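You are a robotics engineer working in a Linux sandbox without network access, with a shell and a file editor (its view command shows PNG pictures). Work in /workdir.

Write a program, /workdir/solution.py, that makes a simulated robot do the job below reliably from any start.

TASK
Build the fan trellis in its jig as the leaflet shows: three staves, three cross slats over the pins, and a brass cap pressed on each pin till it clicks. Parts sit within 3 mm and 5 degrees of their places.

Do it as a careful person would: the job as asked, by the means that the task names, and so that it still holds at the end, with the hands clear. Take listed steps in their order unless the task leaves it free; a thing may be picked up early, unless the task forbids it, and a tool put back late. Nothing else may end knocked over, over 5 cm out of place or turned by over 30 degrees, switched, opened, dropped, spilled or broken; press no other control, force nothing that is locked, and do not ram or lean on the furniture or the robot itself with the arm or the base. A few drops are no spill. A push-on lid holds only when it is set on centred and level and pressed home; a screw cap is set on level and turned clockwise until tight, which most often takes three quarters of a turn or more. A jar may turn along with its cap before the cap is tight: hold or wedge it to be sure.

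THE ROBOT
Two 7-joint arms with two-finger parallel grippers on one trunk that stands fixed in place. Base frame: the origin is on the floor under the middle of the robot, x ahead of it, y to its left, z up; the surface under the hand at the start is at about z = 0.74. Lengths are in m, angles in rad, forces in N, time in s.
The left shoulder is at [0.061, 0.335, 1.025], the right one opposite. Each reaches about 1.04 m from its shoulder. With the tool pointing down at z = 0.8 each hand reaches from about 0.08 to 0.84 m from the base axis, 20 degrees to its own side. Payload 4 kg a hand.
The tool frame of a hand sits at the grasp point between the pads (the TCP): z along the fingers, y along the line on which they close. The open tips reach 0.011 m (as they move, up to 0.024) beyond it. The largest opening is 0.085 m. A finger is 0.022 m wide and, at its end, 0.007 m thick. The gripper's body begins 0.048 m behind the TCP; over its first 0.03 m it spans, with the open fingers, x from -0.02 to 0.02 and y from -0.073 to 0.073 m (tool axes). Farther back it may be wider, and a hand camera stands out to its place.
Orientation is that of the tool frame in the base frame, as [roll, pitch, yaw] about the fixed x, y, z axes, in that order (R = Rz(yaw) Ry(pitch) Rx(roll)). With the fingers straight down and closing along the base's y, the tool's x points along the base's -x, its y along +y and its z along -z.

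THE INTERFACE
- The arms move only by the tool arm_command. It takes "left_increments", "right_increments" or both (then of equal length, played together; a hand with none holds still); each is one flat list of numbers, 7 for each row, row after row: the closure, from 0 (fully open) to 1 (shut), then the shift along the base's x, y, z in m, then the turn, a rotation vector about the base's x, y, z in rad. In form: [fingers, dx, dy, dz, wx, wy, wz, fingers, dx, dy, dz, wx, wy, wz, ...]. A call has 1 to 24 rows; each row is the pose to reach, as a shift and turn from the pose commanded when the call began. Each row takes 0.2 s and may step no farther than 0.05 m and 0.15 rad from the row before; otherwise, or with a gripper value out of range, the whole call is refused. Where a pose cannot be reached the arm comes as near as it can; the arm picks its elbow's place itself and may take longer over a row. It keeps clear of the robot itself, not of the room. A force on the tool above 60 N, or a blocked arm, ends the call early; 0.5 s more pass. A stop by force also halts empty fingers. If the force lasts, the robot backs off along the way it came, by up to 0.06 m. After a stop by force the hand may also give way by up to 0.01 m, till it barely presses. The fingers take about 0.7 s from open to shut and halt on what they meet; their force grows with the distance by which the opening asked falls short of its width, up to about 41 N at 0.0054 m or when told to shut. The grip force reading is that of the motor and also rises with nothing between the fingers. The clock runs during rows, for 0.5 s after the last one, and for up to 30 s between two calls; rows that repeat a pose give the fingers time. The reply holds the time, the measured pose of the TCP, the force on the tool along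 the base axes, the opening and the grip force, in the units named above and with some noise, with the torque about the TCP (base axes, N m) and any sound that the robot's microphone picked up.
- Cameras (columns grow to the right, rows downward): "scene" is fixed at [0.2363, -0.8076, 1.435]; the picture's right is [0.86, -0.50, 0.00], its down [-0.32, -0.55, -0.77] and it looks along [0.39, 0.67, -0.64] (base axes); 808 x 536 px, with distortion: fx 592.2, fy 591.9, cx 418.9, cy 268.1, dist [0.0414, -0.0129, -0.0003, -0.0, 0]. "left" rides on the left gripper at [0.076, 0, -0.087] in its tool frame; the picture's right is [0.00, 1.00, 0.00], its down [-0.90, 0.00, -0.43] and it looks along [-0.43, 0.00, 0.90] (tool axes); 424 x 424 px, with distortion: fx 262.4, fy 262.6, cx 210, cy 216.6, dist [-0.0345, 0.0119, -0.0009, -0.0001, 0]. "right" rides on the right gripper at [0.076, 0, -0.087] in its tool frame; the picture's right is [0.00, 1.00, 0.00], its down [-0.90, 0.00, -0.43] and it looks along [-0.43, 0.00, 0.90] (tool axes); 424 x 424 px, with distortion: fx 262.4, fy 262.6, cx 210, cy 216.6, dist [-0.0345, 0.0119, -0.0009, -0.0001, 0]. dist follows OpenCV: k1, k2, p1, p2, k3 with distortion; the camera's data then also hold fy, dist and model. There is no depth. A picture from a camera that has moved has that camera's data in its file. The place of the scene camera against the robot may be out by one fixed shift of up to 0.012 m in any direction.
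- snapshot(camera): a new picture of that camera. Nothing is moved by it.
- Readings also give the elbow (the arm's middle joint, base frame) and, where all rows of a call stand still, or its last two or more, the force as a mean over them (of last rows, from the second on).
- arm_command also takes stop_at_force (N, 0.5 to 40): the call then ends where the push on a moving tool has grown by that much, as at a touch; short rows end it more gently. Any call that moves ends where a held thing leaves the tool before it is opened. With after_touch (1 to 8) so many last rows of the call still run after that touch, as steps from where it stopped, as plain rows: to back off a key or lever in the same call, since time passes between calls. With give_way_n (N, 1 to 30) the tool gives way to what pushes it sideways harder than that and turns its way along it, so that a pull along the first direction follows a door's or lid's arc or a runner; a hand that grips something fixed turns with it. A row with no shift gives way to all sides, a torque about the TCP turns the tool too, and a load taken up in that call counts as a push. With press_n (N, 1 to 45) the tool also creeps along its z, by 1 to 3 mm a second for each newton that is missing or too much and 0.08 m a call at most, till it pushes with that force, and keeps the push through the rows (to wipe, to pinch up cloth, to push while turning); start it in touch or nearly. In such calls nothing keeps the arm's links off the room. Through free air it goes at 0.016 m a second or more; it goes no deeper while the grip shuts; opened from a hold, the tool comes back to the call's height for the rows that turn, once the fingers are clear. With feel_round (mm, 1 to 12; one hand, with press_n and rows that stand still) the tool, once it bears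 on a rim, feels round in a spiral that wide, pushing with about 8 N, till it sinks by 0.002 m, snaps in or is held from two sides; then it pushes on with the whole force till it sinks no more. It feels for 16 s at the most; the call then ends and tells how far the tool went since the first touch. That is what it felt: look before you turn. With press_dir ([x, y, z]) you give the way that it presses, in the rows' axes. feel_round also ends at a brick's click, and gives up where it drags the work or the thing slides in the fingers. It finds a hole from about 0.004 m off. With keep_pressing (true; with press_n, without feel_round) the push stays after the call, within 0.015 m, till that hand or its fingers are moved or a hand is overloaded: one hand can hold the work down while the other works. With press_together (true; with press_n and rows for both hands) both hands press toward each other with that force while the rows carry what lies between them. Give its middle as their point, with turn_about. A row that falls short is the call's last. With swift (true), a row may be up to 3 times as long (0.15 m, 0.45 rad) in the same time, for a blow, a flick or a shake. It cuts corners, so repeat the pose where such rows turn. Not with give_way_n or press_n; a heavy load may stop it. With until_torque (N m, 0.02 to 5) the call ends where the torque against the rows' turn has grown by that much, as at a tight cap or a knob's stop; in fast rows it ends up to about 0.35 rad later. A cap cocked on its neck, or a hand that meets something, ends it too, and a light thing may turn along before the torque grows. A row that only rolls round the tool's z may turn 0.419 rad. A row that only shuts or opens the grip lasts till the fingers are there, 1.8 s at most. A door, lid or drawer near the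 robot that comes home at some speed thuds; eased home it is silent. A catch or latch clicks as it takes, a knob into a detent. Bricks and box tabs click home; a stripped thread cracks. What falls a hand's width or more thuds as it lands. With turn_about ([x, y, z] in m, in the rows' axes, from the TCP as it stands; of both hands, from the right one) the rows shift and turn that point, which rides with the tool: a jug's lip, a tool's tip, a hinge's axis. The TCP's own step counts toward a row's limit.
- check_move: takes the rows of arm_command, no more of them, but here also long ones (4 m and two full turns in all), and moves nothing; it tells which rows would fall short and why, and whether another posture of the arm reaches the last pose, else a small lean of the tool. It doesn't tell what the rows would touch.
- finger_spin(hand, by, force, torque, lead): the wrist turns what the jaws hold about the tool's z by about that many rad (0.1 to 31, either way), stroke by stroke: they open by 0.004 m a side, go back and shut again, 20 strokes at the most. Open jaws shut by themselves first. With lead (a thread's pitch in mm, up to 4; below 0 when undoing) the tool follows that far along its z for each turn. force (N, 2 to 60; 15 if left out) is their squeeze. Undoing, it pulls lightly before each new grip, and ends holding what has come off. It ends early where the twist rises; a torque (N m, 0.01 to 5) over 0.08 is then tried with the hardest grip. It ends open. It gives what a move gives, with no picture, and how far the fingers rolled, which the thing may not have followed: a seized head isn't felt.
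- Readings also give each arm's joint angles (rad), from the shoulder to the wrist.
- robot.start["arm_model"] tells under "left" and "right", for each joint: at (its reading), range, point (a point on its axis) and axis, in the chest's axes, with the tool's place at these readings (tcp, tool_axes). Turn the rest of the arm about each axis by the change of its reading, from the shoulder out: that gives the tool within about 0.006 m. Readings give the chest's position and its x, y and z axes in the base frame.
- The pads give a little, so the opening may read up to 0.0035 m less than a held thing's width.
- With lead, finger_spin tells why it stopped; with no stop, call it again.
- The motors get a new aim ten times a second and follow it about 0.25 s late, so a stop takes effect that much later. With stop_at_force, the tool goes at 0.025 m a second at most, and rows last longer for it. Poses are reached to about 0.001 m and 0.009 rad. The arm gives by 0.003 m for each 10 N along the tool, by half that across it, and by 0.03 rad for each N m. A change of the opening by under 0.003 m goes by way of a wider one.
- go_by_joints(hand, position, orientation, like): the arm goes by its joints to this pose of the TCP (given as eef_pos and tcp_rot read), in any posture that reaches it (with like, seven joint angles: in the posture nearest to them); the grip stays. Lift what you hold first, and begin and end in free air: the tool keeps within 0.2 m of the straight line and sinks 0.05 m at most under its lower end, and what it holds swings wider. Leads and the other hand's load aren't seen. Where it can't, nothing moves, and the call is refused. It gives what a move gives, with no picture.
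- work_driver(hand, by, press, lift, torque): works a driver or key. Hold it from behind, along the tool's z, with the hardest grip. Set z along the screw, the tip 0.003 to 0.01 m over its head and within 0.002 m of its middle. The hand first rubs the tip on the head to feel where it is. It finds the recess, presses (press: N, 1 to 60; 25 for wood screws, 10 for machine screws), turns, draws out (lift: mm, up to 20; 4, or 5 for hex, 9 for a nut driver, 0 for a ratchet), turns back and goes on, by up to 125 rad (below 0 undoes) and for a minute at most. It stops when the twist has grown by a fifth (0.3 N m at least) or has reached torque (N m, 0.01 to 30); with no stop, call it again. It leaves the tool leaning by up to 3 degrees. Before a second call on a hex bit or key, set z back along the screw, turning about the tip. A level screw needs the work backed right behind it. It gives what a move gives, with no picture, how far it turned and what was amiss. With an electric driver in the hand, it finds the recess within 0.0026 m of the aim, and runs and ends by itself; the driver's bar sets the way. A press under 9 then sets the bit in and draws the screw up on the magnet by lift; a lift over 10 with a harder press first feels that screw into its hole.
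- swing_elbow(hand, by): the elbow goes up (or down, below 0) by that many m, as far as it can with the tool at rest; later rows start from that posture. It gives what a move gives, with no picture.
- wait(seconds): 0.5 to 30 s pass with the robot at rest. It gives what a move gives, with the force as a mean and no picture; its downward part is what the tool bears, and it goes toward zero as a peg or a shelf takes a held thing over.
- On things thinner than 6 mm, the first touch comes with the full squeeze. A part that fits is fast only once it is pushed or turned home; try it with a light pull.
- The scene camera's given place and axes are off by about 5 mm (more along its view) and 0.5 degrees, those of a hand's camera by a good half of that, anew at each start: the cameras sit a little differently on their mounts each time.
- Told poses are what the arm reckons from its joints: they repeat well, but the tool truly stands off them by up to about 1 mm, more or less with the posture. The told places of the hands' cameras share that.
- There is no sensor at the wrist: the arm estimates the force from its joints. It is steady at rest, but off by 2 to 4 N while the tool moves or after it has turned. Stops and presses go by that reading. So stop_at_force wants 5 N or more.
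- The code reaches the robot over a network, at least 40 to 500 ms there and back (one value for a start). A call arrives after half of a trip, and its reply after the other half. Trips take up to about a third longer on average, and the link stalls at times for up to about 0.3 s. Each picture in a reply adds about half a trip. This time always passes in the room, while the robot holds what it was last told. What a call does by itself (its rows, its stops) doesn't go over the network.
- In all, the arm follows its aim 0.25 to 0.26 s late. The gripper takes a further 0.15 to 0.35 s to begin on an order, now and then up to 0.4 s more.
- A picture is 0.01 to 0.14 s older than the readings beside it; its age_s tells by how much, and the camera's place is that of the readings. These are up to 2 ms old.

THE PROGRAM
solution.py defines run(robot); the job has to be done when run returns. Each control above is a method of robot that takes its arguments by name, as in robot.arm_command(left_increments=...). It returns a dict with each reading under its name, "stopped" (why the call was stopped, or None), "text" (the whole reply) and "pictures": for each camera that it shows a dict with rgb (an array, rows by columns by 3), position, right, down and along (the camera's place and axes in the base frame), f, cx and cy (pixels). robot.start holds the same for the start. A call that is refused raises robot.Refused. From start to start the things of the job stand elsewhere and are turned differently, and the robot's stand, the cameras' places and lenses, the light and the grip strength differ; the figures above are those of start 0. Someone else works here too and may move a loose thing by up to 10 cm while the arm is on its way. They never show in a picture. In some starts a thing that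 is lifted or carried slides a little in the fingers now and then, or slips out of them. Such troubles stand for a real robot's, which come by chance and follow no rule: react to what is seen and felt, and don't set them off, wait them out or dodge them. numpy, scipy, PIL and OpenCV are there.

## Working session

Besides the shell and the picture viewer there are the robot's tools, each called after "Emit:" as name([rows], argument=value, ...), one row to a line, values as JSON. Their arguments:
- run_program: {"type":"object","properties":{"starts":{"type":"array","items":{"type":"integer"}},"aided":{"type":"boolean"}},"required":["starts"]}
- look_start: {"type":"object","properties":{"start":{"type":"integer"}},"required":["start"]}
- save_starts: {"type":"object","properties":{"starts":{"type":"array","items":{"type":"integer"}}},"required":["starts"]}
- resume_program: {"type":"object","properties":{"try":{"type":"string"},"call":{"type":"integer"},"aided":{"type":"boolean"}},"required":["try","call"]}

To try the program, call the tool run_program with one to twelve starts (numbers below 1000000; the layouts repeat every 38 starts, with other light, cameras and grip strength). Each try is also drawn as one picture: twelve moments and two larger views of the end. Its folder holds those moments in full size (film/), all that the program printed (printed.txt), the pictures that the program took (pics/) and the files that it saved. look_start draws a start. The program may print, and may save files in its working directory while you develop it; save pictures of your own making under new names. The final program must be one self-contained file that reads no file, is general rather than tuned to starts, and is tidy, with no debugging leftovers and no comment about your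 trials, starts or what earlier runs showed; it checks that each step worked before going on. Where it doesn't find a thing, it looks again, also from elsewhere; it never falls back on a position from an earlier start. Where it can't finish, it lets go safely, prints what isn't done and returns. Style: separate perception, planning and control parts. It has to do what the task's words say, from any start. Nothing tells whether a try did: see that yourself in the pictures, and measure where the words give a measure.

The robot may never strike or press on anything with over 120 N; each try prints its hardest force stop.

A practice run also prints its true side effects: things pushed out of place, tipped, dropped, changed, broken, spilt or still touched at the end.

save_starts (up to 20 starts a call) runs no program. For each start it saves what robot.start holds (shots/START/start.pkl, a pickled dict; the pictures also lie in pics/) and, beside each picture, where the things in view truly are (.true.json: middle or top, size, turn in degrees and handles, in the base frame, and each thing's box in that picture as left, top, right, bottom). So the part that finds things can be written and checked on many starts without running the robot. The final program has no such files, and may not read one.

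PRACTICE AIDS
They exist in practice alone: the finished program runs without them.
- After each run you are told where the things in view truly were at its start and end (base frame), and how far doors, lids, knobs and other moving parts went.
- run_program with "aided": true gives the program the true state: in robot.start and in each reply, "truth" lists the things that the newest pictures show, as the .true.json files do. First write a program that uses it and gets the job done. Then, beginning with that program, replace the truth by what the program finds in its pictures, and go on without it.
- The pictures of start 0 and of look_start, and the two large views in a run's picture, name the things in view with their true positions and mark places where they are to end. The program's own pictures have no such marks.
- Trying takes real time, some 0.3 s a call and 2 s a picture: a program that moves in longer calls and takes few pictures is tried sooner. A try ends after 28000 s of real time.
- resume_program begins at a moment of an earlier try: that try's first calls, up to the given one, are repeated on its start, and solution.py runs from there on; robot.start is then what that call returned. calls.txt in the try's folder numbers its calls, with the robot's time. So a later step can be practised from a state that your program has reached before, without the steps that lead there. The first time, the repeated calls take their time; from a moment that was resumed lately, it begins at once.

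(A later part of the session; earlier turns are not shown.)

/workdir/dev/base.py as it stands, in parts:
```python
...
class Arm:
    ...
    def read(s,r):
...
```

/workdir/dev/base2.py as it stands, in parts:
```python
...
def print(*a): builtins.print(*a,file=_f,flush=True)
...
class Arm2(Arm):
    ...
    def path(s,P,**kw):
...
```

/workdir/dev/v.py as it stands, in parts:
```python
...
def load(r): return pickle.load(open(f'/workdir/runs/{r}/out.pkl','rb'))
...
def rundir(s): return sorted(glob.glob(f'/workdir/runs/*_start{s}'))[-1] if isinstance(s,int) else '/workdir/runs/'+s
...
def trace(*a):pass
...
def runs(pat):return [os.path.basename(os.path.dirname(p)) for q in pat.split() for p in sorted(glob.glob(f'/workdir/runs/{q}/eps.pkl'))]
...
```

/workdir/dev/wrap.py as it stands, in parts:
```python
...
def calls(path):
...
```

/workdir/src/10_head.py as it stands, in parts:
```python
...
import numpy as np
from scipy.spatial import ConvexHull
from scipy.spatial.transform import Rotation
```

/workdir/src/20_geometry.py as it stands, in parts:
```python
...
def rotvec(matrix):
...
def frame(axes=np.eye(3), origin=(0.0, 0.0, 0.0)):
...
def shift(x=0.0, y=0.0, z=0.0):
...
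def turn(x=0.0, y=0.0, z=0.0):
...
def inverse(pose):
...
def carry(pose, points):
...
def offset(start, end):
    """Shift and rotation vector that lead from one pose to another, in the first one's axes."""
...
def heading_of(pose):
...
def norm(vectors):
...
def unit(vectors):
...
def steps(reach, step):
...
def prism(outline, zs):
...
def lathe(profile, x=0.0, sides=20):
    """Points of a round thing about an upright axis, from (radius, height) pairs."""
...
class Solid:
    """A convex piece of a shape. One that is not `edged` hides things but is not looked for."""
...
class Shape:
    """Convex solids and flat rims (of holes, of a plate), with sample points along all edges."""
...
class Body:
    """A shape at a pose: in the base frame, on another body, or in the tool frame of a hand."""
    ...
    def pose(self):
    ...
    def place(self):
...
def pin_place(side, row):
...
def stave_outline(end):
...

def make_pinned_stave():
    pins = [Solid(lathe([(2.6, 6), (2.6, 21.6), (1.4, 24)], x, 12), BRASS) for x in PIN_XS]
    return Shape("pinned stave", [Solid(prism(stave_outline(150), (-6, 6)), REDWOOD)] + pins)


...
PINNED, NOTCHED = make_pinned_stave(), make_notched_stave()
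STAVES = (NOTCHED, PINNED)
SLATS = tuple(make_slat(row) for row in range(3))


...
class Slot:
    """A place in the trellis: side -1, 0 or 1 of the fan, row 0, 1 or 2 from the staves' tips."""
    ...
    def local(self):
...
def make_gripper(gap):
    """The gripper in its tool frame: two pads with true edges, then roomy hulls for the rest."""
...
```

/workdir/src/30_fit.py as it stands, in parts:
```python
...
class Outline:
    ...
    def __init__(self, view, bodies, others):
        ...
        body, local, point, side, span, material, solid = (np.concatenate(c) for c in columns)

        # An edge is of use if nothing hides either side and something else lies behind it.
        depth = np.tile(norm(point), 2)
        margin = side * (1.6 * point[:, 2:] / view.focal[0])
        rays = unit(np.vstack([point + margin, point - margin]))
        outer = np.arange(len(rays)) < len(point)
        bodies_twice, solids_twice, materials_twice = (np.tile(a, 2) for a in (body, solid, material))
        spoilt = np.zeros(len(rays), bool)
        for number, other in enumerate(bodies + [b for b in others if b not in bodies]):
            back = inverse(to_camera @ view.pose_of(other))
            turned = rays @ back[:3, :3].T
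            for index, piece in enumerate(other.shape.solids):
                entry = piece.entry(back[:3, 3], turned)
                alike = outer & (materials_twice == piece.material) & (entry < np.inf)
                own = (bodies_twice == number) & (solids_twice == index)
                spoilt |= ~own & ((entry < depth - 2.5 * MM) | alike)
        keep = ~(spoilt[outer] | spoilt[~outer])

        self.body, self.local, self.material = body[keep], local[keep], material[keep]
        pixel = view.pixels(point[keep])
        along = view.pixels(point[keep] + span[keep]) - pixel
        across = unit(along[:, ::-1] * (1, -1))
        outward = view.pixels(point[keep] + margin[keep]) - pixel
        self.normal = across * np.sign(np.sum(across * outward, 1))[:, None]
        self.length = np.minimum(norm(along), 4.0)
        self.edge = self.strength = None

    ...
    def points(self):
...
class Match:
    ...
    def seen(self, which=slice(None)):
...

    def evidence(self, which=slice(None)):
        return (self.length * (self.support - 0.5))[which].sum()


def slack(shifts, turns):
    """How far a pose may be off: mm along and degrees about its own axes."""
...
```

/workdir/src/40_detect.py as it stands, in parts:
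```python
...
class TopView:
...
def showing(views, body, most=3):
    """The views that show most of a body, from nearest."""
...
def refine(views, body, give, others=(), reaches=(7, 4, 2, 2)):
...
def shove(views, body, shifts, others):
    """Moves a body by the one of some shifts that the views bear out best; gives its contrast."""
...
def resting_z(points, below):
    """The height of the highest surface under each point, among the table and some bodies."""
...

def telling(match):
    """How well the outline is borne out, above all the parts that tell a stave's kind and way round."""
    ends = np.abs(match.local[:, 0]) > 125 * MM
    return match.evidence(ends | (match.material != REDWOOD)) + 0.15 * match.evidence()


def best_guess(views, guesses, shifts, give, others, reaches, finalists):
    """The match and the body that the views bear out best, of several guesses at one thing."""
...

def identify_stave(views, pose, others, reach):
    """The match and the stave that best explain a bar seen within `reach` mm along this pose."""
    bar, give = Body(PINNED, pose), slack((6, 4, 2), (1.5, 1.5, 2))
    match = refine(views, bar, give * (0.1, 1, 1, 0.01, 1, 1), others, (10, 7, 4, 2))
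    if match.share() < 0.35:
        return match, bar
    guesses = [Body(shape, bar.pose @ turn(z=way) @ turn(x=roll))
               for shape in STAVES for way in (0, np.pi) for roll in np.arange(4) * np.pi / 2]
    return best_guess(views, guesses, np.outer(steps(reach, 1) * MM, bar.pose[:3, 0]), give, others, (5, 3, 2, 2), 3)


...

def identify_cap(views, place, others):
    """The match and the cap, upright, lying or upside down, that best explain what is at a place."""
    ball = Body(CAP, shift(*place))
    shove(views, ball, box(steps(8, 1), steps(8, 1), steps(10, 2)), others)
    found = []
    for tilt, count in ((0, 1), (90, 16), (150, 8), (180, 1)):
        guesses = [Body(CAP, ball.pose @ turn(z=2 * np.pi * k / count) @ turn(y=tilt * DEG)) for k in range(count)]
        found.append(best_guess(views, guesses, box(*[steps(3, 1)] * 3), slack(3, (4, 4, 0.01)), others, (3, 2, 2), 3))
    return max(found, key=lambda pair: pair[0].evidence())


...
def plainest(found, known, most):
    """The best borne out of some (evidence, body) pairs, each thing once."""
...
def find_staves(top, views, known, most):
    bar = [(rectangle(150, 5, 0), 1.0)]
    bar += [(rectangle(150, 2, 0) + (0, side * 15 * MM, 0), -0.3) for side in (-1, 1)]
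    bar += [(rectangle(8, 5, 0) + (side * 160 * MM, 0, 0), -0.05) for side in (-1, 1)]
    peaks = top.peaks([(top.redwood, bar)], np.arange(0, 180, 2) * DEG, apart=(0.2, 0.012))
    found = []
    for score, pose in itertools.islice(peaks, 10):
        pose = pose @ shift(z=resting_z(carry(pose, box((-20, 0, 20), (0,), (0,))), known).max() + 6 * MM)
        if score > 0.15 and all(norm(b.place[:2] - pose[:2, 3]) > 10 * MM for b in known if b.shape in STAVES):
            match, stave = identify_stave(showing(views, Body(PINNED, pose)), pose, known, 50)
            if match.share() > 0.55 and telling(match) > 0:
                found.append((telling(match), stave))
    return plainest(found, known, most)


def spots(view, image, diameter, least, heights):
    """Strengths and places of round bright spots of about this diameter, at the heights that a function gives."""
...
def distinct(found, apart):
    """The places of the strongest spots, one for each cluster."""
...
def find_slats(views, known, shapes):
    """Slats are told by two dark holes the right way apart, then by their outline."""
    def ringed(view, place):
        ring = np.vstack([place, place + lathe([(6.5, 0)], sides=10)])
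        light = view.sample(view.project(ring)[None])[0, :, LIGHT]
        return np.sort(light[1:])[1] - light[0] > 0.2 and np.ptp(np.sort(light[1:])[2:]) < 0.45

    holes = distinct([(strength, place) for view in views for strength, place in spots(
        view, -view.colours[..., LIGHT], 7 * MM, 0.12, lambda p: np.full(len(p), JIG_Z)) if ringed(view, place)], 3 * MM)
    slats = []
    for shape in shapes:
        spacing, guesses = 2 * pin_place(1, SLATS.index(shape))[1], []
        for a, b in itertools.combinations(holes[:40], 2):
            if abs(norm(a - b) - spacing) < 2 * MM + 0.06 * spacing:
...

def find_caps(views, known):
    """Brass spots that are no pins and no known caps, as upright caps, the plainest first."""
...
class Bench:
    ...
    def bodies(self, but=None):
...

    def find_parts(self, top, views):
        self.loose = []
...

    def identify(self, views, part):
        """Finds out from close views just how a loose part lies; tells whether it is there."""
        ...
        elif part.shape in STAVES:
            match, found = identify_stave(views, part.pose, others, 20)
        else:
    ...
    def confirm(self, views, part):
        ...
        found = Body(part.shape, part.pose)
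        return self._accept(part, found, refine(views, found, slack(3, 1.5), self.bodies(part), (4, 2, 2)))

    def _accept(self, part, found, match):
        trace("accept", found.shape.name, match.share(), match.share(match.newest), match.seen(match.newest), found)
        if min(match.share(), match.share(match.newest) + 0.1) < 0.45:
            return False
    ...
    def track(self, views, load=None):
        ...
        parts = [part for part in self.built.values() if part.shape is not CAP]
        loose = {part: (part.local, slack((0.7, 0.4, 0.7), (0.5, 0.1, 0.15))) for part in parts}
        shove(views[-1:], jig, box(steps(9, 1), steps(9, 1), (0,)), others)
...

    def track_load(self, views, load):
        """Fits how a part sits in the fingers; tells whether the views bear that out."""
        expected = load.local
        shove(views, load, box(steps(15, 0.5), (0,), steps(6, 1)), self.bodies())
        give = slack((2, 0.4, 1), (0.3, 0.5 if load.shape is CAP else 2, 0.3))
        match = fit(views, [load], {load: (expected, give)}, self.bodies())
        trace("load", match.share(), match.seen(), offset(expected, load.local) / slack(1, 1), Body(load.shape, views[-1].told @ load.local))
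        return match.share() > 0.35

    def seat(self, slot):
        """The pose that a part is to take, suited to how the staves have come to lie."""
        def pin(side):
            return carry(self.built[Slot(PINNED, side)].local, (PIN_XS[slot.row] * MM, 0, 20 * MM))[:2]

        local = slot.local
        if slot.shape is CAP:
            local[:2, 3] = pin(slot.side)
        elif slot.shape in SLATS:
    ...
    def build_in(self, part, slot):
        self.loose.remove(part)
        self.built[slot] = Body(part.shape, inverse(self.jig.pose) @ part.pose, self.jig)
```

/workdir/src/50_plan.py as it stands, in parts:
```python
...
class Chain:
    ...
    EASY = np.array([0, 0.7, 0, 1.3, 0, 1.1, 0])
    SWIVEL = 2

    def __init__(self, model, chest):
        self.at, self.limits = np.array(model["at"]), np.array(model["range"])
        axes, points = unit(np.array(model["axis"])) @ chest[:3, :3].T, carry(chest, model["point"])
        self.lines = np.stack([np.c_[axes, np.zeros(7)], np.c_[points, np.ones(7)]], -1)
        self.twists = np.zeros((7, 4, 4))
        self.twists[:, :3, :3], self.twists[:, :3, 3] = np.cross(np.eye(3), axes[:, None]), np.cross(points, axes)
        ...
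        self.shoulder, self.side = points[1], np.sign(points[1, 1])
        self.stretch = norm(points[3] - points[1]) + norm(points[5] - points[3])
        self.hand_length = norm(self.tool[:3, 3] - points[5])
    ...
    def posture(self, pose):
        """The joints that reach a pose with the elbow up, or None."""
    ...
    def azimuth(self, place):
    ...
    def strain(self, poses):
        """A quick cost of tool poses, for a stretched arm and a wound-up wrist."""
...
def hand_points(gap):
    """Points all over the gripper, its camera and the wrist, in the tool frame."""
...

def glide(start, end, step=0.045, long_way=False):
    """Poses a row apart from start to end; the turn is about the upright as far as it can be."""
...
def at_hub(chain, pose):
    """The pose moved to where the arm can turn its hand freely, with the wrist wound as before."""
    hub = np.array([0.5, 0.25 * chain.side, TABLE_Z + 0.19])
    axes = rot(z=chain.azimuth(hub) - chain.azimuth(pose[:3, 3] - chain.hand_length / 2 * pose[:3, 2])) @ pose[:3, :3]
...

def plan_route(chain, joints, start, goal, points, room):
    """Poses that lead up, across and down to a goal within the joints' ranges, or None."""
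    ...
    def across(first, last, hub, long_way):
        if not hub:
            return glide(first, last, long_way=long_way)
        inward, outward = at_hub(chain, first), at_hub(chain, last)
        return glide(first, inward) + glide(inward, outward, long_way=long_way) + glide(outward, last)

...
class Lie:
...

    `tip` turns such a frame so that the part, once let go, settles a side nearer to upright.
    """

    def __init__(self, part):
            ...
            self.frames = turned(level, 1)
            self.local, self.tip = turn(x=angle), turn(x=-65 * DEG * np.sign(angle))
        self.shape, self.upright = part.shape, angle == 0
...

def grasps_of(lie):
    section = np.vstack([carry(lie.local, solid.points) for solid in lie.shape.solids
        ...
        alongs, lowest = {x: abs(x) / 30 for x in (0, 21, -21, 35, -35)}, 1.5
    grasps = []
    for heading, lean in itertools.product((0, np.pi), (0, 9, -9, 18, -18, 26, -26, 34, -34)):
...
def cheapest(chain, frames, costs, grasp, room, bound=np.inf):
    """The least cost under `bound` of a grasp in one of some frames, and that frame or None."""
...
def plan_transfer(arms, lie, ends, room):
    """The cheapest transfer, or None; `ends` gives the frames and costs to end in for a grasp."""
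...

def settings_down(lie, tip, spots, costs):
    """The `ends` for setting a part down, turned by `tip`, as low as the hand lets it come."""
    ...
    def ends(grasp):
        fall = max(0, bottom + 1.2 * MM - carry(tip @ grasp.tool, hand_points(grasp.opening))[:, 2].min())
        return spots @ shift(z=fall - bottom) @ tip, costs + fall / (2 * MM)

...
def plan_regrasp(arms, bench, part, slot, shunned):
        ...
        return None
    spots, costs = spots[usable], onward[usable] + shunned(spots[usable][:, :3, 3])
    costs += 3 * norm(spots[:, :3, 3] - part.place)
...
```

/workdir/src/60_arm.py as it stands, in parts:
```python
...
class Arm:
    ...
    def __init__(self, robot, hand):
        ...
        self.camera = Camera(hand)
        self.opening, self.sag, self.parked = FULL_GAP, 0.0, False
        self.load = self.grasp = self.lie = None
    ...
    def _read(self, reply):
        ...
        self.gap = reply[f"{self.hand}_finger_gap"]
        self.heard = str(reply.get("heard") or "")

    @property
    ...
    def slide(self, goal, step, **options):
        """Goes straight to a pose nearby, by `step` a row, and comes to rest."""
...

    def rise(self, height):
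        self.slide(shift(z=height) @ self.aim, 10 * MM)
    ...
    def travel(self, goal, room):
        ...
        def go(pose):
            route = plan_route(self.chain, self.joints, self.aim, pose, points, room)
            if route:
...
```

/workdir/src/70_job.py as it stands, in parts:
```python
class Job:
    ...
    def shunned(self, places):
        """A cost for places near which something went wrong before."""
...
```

View /workdir/dev/a.png

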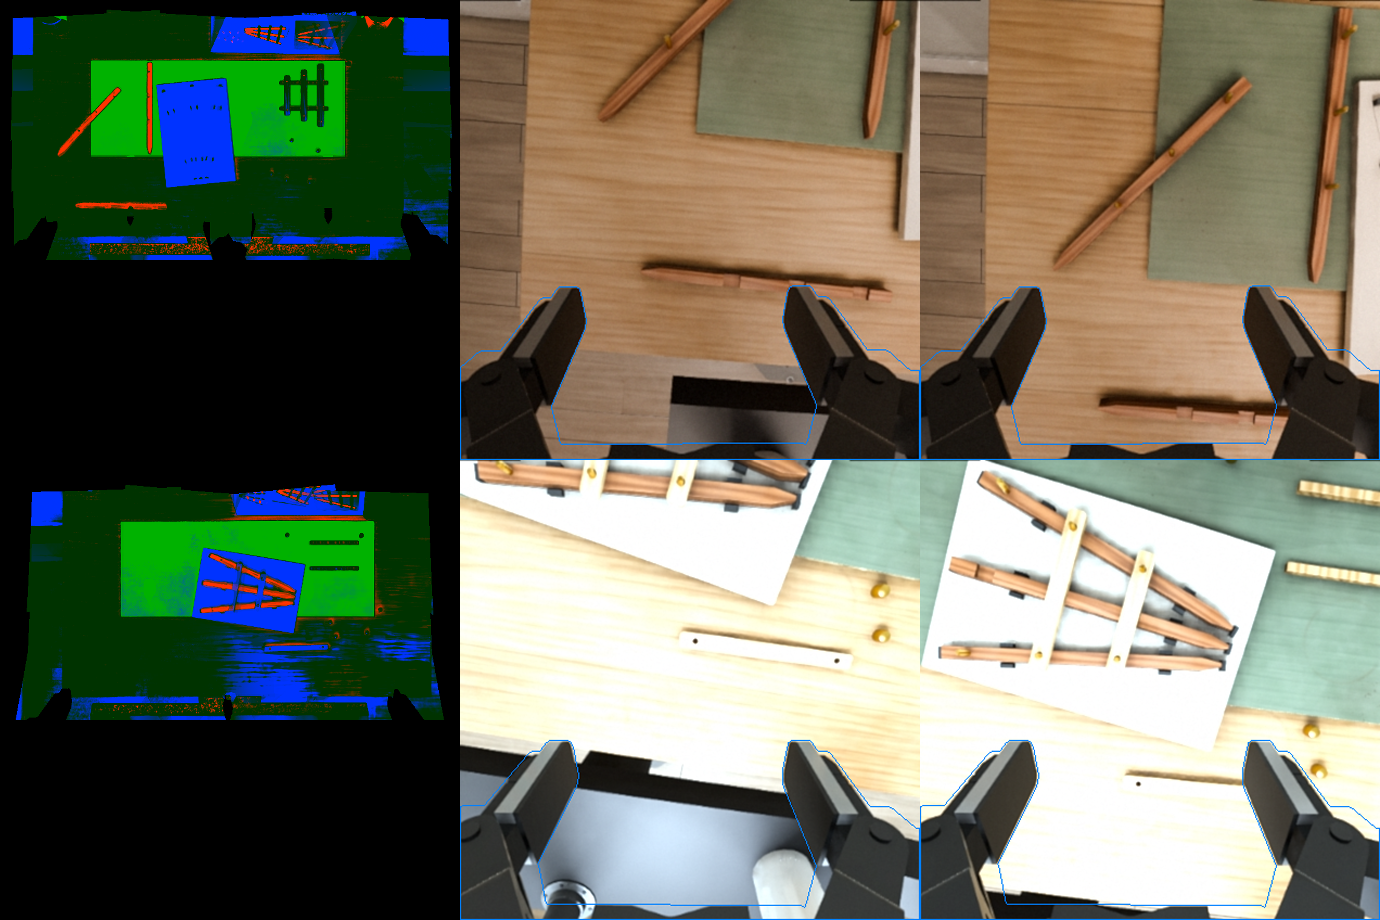

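```bash
cd /workdir; cat > dev/t17.py <<'E'
exec(open('/workdir/dev/v.py').read())
C=calls(rundir('007_start0')+'/calls.pkl')
print(np.array(C[0][2]['arm_model']['right']['range']).T)
for n in (176,177,193,195,196,197,198,199):
    nm,k,r=C[n]
    if nm!='snapshot':print(n,nm,k if nm!='arm_command' else len(k['right_increments'])//7,r if isinstance(r,str) else (r['right_joint angles'],r['right_eef_pos'],r['right_tcp_rot']))
for r in runs('007*'):
    C=calls(rundir(r)+'/calls.pkl');print(r,[(n,round(c[2]['time']-[d for d in C[:n] if isinstance(d[2],dict) and 'time' in d[2]][-1][2]['time'])) for n,c in enumerate(C) if c[0]=='go_by_joints' and isinstance(c[2],dict)])
E
python dev/t17.py
```

```text
[[-3.05 -2.2  -3.05  0.03 -3.05 -2.04 -3.05]
 [ 3.05  2.2   3.05  2.53  3.05  2.04  3.05]]
176 arm_command 1 ([-0.344, 1.086, -0.721, 1.175, 0.705, 1.122, -0.403], [0.6674, -0.3461, 0.7831], [-3.142, 0.0, -0.005])
177 arm_command 14 ([0.145, 0.916, -0.719, 1.319, 0.613, 1.131, -1.091], [0.5544, -0.0563, 0.844], [-3.141, 0.004, -0.162])
195 arm_command 8 ([0.169, 1.033, 0.627, 1.187, 2.539, -1.103, -2.653], [0.6677, -0.4004, 0.7825], [-3.138, 0.0, 0.0])
196 arm_command 1 ([0.169, 1.031, 0.627, 1.187, 2.539, -1.103, -2.653], [0.6678, -0.4004, 0.7829], [-3.138, 0.0, 0.0])
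197 arm_command 13 ([0.745, 0.548, 0.871, 1.702, 2.676, -1.117, -2.574], [0.4998, -0.2509, 0.9297], [-3.135, 0.004, 0.3])
198 go_by_joints {'hand': 'right', 'like': [0.17501778019230363, 0.4426233192505693, 0.0, 1.6819527808811365, -0.0034882223399246293, 1.0197412135153066, -0.7639087795388626], 'position': [0.4995072079970311, -0.2496208592872647, 0.9292917339261586], 'orientation': [-3.1413296235231964, 0.0040105348540353525, -0.5902936181423011]} it found no way there; nothing moved
199 arm_command 16 ([0.494, 0.572, 0.379, 2.192, 2.677, -0.457, -1.321], [0.3963, -0.2564, 0.7841], [-3.138, 0.002, 1.569])
007_start0 [(1, 6), (2, 10), (33, 9), (37, 3), (64, 11), (104, 2), (146, 7), (202, 12), (216, 2), (256, 3), (270, 3), (284, 2), (324, 3), (338, 3)]
007_start1 [(1, 6), (2, 6), (35, 2), (46, 9), (201, 3), (218, 3), (422, 3)]
007_start2 [(1, 7), (2, 6), (36, 2), (49, 9), (94, 2), (108, 2), (158, 2), (172, 2), (191, 2), (205, 2), (255, 2), (269, 2)]
007_start3 [(1, 6), (2, 6), (35, 10), (86, 11), (108, 10), (121, 4), (183, 2), (195, 3), (222, 2), (295, 2), (398, 3), (493, 3)]
```

```bash
cd /workdir; cat > dev/ed.py <<'E'
class F:
    def __init__(s,k):
        import glob;s.p=glob.glob(f'/workdir/src/{k}*')[0];s.s=open(s.p).read()
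    def __enter__(s):return s
    def __exit__(s,t,*a):
        if t is None:open(s.p,'w').write(s.s)
    def r(s,a,b):
        assert s.s.count(a)==1,(s.s.count(a),a);s.s=s.s.replace(a,b)
    def span(s,a,b,new):
        assert s.s.count(a)==1,(s.s.count(a),a);i=s.s.index(a);j=s.s.index(b,i+1) if b else len(s.s);s.s=s.s[:i]+new+s.s[j:]
E
python - <<'E'
import sys;sys.path.insert(0,'dev');from ed import F
with F('20') as f:
    f.r('''def make_pinned_stave():
    pins = [Solid(lathe([(2.6, 6), (2.6, 21.6), (1.4, 24)], x, 12), BRASS) for x in PIN_XS]
    return Shape("pinned stave", [Solid(prism(stave_outline(150), (-6, 6)), REDWOOD)] + pins)
''','''def make_pin(x):
    return Solid(lathe([(2.6, 6), (2.6, 21.6), (1.4, 24)], x, 12), BRASS)


def make_pinned_stave():
    bar = Solid(prism(stave_outline(150), (-6, 6)), REDWOOD)
    return Shape("pinned stave", [bar] + [make_pin(x) for x in PIN_XS])
''')
    f.r("STAVES = (NOTCHED, PINNED)\n",'STAVES = (NOTCHED, PINNED)\nPIN = Shape("pin", [make_pin(0)], spacing=1 * MM)\n')
with F('30') as f:
    f.r("        spoilt = np.zeros(len(rays), bool)\n","        spoilt, on_table = np.zeros(len(rays), bool), outer.copy()\n")
    f.r("| alike)\n","| alike)\n                on_table &= own | (entry == np.inf)\n        spoilt |= on_table & (materials_twice == PINE)\n")
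    f.r('''    def evidence(self, which=slice(None)):
        return (self.length * (self.support - 0.5))[which].sum()
''','''    def evidence(self, which=slice(None), par=0.5):
        return (self.length * (self.support - par))[which].sum()
''')
with F('40') as f:
    f.r("def telling(match):",'''def laid(shape, place, heading, below):
    """A long part as it would come to rest over a place, slanting if need be."""
    along = np.linspace(-1, 1, 61) * shape.corners[:, 0].max()
    under = resting_z(place + np.outer(along, rot(z=heading)[:, 0]), below)
    slopes = steps(0.3, 0.005)
    heights = (under - np.outer(slopes, along)).max(1) + np.abs(slopes) * MM - shape.corners[:, 2].min()
    return Body(shape, shift(*place[:2], heights.min()) @ turn(z=heading) @ turn(y=-slopes[heights.argmin()]))


def telling(match):''')
    f.span("def identify_stave(","def identify_cap(",'''def identify_stave(views, stave, others, reach):
    """The match and the stave that best explain a bar seen within `reach` mm along this one."""
    bar, give = Body(stave.shape, stave.pose), slack((6, 4, 3), (0.4, 2, 2))
    shove(views, bar, box((0,), steps(8, 1), steps(12, 3)) @ rot(z=heading_of(bar.pose)).T, others)
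    match = refine(views, bar, give * (0.2, 1, 1, 0.1, 1, 1), others, (10, 7, 4, 2))
    if match.share() < 0.3:
        return match, bar
    guesses = [Body(shape, bar.pose @ turn(z=way) @ turn(x=roll))
               for shape in STAVES for way in (0, np.pi) for roll in np.arange(4) * np.pi / 2]
    return best_guess(views, guesses, np.outer(steps(reach, 1) * MM, bar.pose[:3, 0]), give, others, (5, 3, 2, 2), 5)


def identify_slat(views, slat, others):
    guesses = [Body(slat.shape, slat.pose @ turn(x=roll * DEG)) for roll in (0, 25, -25, 50, -50, 90)]
    shifts = box(steps(6, 1.5), steps(6, 1.5), steps(8, 4))
    return best_guess(views, guesses, shifts, slack((4, 4, 3), (1, 3, 3)), others, (6, 3, 2, 2), 3)


''')
    f.span("        pose = pose @ shift(z=resting_z(","    return plainest(found, known, most)",'''        if score > 0.15 and all(norm(b.place[:2] - pose[:2, 3]) > 10 * MM for b in known if b.shape in STAVES):
            guess = laid(PINNED, pose[:3, 3], heading_of(pose), known)
            match, stave = identify_stave(showing(views, guess), guess, known, 50)
            trace("stave?", score, match.share(), telling(match), stave)
            if match.share() > 0.35 and score + match.share() > 0.95:
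                found.append((score + match.share() + telling(match) / 300, stave))
''')
    f.span("    holes = distinct([","def find_caps(",'''    def guess(shape, view, holes, spacing):
        eye = view.eye[:3, 3]
        for _ in range(3):
            slat = laid(shape, holes.mean(0), np.arctan2(*(holes[1] - holes[0])[1::-1]), known + slats)
            heights = carry(slat.pose, [(side * spacing / 2, 0, 4 * MM) for side in (-1, 1)])[:, 2:]
            holes = eye + (holes - eye) * (heights - eye[2]) / (holes[:, 2:] - eye[2])
        shifts = np.outer(steps(20, 2) * MM, unit(slat.place - eye))[:, None] + box(steps(2, 1), steps(2, 1), (0,))
        return shove(showing(views, slat, 2), slat, np.vstack(shifts), known + slats), slat

    pairs, slats = [], []
    for view in views:
        dark = spots(view, -view.colours[..., LIGHT], 7 * MM, 0.12, lambda places: np.full(len(places), JIG_Z))
        holes = distinct([spot for spot in dark if ringed(view, spot[1])], 3 * MM)
        pairs += [(view, np.array(pair)) for pair in itertools.combinations(holes[:12], 2)]
    for shape in shapes:
        spacing = 2 * pin_place(1, SLATS.index(shape))[1]
        guesses = [guess(shape, view, holes, spacing) for view, holes in pairs
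                   if abs(norm(holes[1] - holes[0]) / spacing - 1) < 0.13]
        found = []
        for slat in plainest(guesses, known + slats, 5):
            match = refine(showing(views, slat, 2), slat, slack((4, 4, 3), (1, 3, 3)), known + slats, (5, 3, 2, 2))
            ends = [match.local[:, 0] * side > spacing / 2 + 5 * MM for side in (-1, 1)]
            holes = [(match.local[:, 0] * side > 0) & (match.material == HOLLOW) for side in (-1, 1)]
            trace("slat?", match.share(), *map(match.share, holes), *map(match.evidence, ends), slat)
            if min(match.share(), *map(match.share, holes)) > 0.33 and min(map(match.evidence, ends)) > -8:
                found.append((telling(match) + sum(map(match.evidence, ends + holes)), slat))
        slats += plainest(found, known + slats, 1)
    return slats


''')
    f.span("    def find_parts(","    def identify(",'''    def open_slots(self):
        """The empty slots of the first step of the leaflet that is not done."""
        empty = ([slot for slot in step if slot not in self.built] for step in LEAFLET)
        return next(filter(None, empty), [])

    def find_parts(self, top, views):
        self.loose = []
        refine(views, self.board, slack((10, 10, 0.01), (0.001, 0.001, 1)), self.bodies())
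        self.review(views)
        for slot in self.open_slots():
            part = Body(slot.shape, self.seat(slot))
            share = refine(showing(views, part), part, slack((1, 1, 4), (0.3, 3, 0.5)), self.bodies(), (4, 2, 2)).share()
            trace("in slot?", share, str(slot))
            if share > 0.55:
                self.loose.append(part)
        shapes = [body.shape for body in self.bodies()]
        self.loose += find_slats(views, self.bodies(), [shape for shape in SLATS if shape not in shapes])
        missing = 3 - sum(shape in STAVES for shape in shapes)
        self.loose += find_staves(top, views, self.bodies(), missing) if missing else []
        self.loose += find_caps(views, self.bodies())

    def review(self, views):
        """Strikes off the built-in parts that the views do not bear out."""
        for slot, part in list(self.built.items()):
            copy = Body(part.shape, part.pose)
            match = refine(showing(views, part), copy, slack(1, 0.2), self.bodies(part), (3, 2))
            trace("review", match.share(), str(slot)) if match.share() < 0.6 else 0
            if match.evidence(par=0.38) < 0:
                del self.built[slot]

''')
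    f.r("identify_stave(views, part.pose, others, 20)","identify_stave(views, part, others, 20)")
    f.r("refine(views, found, slack(3, 1.5), self","refine(views, found, slack(3, (0.4, 1.5, 1.5)), self")
    f.r("        if min(match.share(), match.share(match.newest) + 0.1) < 0.45:","        if match.share() < 0.45 or match.evidence(match.newest, par=0.38) < 0:")
    f.r("slack((0.7, 0.4, 0.7), (0.5, 0.1, 0.15))","slack((0.7, 0.4, 0.005), (0.002, 0.002, 0.15))")
    f.r("    def seat(self, slot):",'''    def find_pin(self, views, slot, load):
        """The seat of a cap by close views of its pin, or None if they show no bare pin."""
        stave = self.built[Slot(PINNED, slot.side)]
        pin = Body(PIN, self.seat(slot) @ shift(z=-21.5 * MM))
        match = refine(views, pin, slack((1.5, 1.5, 0.5), 0.01), self.bodies(stave) + [load], (3, 2, 2))
        trace("pin", match.share(), offset(self.seat(slot), pin.pose @ shift(z=21.5 * MM))[:3] / MM)
        return pin.pose @ shift(z=21.5 * MM) if match.share() > 0.45 else None

    def seat(self, slot):''')
    f.r("        self.built[slot] = Body(part.shape, inverse(self.jig.pose) @ part.pose, self.jig)",'''        local = slot.local
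        local[:2, 3] = carry(inverse(self.jig.pose), self.seat(slot)[:3, 3] if slot.shape is CAP else part.place)[:2]
        self.built[slot] = Body(part.shape, local, self.jig)''')
    f.span("    def track_load(","    def find_pin(",'''    def track_load(self, views, load):
        """Fits how a part sits in the fingers; tells whether the views bear that out."""
        expected, others = load.local, self.bodies()
        if load.shape is CAP:
            guesses, give = [Body(CAP, expected, hand=load.hand)], slack((2, 0.3, 0.6), 0.3)
        else:
            guesses = [Body(load.shape, expected @ turn(y=pitch * DEG), hand=load.hand) for pitch in steps(18, 3)]
            give = slack((4, 0.4, 1.5), (0.3, 4, 0.3))
        shifts = box(steps(15, 0.5), (0,), steps(6, 1))
        load.local = max(guesses, key=lambda guess: shove(views[-1:], guess, shifts, others)).local
        match = fit(views, [load], {load: (expected, give)}, others, (5, 3, 2, 2))
        trace("load", match.share(), match.seen(), offset(expected, load.local) / slack(1, 1), Body(load.shape, views[-1].told @ load.local))
        return match.share(match.newest) > 0.35

''')
with F('50') as f:
    f.r("    SWIVEL = 2\n","    SWIVEL, WRIST_BEND = 2, 5\n")
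    f.r("""np.array(model["range"])
""","""np.array(model["range"])
        # The wrist is kept bent one way, so that it never flips over.
        self.limits[self.WRIST_BEND, 0] = 0.15
""")
    f.r('''    `tip` turns such a frame so that the part, once let go, settles a side nearer to upright.
''','''    `tip` turns such a frame so that the part lies a side nearer to upright.
''')
    f.r("turn(x=-65 * DEG * np.sign(angle))","turn(x=-np.pi / 2 * np.sign(angle))")
    f.span("def grasps_of(lie):","    grasps = []",'''def grasps_of(lie, alongs=None):
    """Grasps across a part, at some distances in mm along it from its middle."""
    section = np.vstack([carry(lie.local, solid.points) for solid in lie.shape.solids
                         if solid.points[:, 0].min() < 0 < solid.points[:, 0].max()])
    low, high = section.min(0), section.max(0)
    width = high[1] - low[1]
    pad = make_gripper(round(width, 3)).solids[0].points
    if lie.shape is CAP:
        alongs, lowest = {0: 0, 4: 2, -4: 2}, 2.5 if lie.upright else 1.2
    else:
        alongs = alongs or ((0, 21, -21, 35, -35) if lie.upright else (0, 15, -15))
        alongs, lowest = {x: abs(x) / 30 for x in alongs}, 1.5
''')
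    f.r("""        return spots @ shift(z=fall - bottom) @ tip, costs + fall / (2 * MM)""","""        return spots @ shift(z=fall - bottom) @ tip, costs + (fall / (2 * MM) if fall < 5 * MM else np.inf)""")
    f.span("    spots, costs = spots[usable]",None,'''    spots = spots[usable]
    places = spots[:, :3, 3]
    costs = spot_costs(places, part.place, part.shape) + shunned(places)
    ways = [(lie.tip, costs + onward[usable])]
    if not lie.upright:
        ways += [(np.eye(4), costs + 20 * np.min([norm(places - arm.chain.hub) for arm in arms], 0))]
    transfers = (plan_transfer(arms, lie, settings_down(lie, tip, spots, costs - costs.min()), room) for tip, costs in ways)
    return next(filter(None, transfers), None)


def meetings(lie, room):
    """Frames between the arms in which one hand can pass a long part to the other, a side further round."""
    halfway = turn(*rotvec(lie.tip[:3, :3]) / 2)
    return np.array([shift(x, 0, room.travel_z + 0.03) @ turn(z=heading) @ halfway
                     for x in (0.5, 0.58) for heading in (0, np.pi)])


def plan_handover(giver, taker, room):
    """The giver's frame, and the Lie, grasp and frame in which the taker gets the part; or None."""
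    options = []
    for held in meetings(giver.lie, room):
        tool, taken = held @ giver.grasp.tool, held @ inverse(giver.lie.tip)
        if held[1, 2] * giver.chain.side > 0 and giver.chain.posture(tool) is not None:
            lie = Lie(Body(giver.lie.shape, giver.lie.tip @ giver.lie.local))
            hand = cKDTree(carry(tool, hand_points(giver.grasp.opening)))
            for grasp in grasps_of(lie, (45, -45, 55, -55)):
                if hand.query(carry(taken @ grasp.tool, hand_points(grasp.opening)))[0].min() > 18 * MM:
                    cost, _ = cheapest(taker.chain, taken[None], grasp.cost + giver.chain.strain(tool), grasp, room)
                    options += [(cost, held, lie, grasp, taken)] if np.isfinite(cost) else []
    return min(options, key=lambda option: option[0])[1:] if options else None


''')
    f.r("def settings_down(",'''def spot_costs(places, start, shape):
    """Near spots are best, and for wood those on the board, against which it shows well."""
    return 3 * norm(places - start) + 2 * ((places[:, 2] < BOARD_Z - 2 * MM) & (shape is not CAP))


def settings_down(''')
    f.r("        self.stretch = ","        self.hub = np.array([0.5, 0.25 * self.side, TABLE_Z + 0.19])\n        self.stretch = ")
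    f.span("    hub = np.array([0.5, 0.25 * chain","def plan_route",'''    hand = chain.hand_length / 2 * pose[:3, 2]
    swivel = rot(z=chain.azimuth(chain.hub) - chain.azimuth(pose[:3, 3] - hand))
    return frame(swivel @ pose[:3, :3], chain.hub + swivel @ hand * (1, 1, 0))


''')
    f.r("def plan_route(chain, joints, start, goal, points, room):","def plan_route(chain, joints, start, goal, points, room, pace):")
    f.r("return glide(first, last, long_way=long_way)","return glide(first, last, pace, long_way)")
    f.r("return glide(first, inward) + glide(inward, outward, long_way=long_way) + glide(outward, last)","return glide(first, inward, pace) + glide(inward, outward, pace, long_way) + glide(outward, last, pace)")
    f.r("def glide(start, end, step=0.045,","def glide(start, end, step,")
with F('10') as f: f.r("import ConvexHull","import ConvexHull, cKDTree")
with F('60') as f:
    f.r("pose, points, room)","pose, points, room, 0.025 if self.load else 0.045)")
    f.r('''        self.heard = str(reply.get("heard") or "")
''','''        self.clicks += any(sound in str(reply.get("heard")) for sound in ("snap", "click"))
''')
    f.r("self.opening, self.sag, self.parked = FULL_GAP, 0.0, False","self.opening, self.sag, self.parked, self.clicks = FULL_GAP, 0.0, False, 0")
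    f.r("    def rise(self",'''    def home_in(self, goal):
        """Goes to a pose in free air nearby, and makes up for what it falls short by."""
        for _ in range(4):
            self.aim = self.pose
            self.slide(goal, 5 * MM)
            if norm(self.lag[:2]) < 0.3 * MM:
                break
        self.aim = self.pose

    def rise(self''')
E
```

```text
(no output)
```

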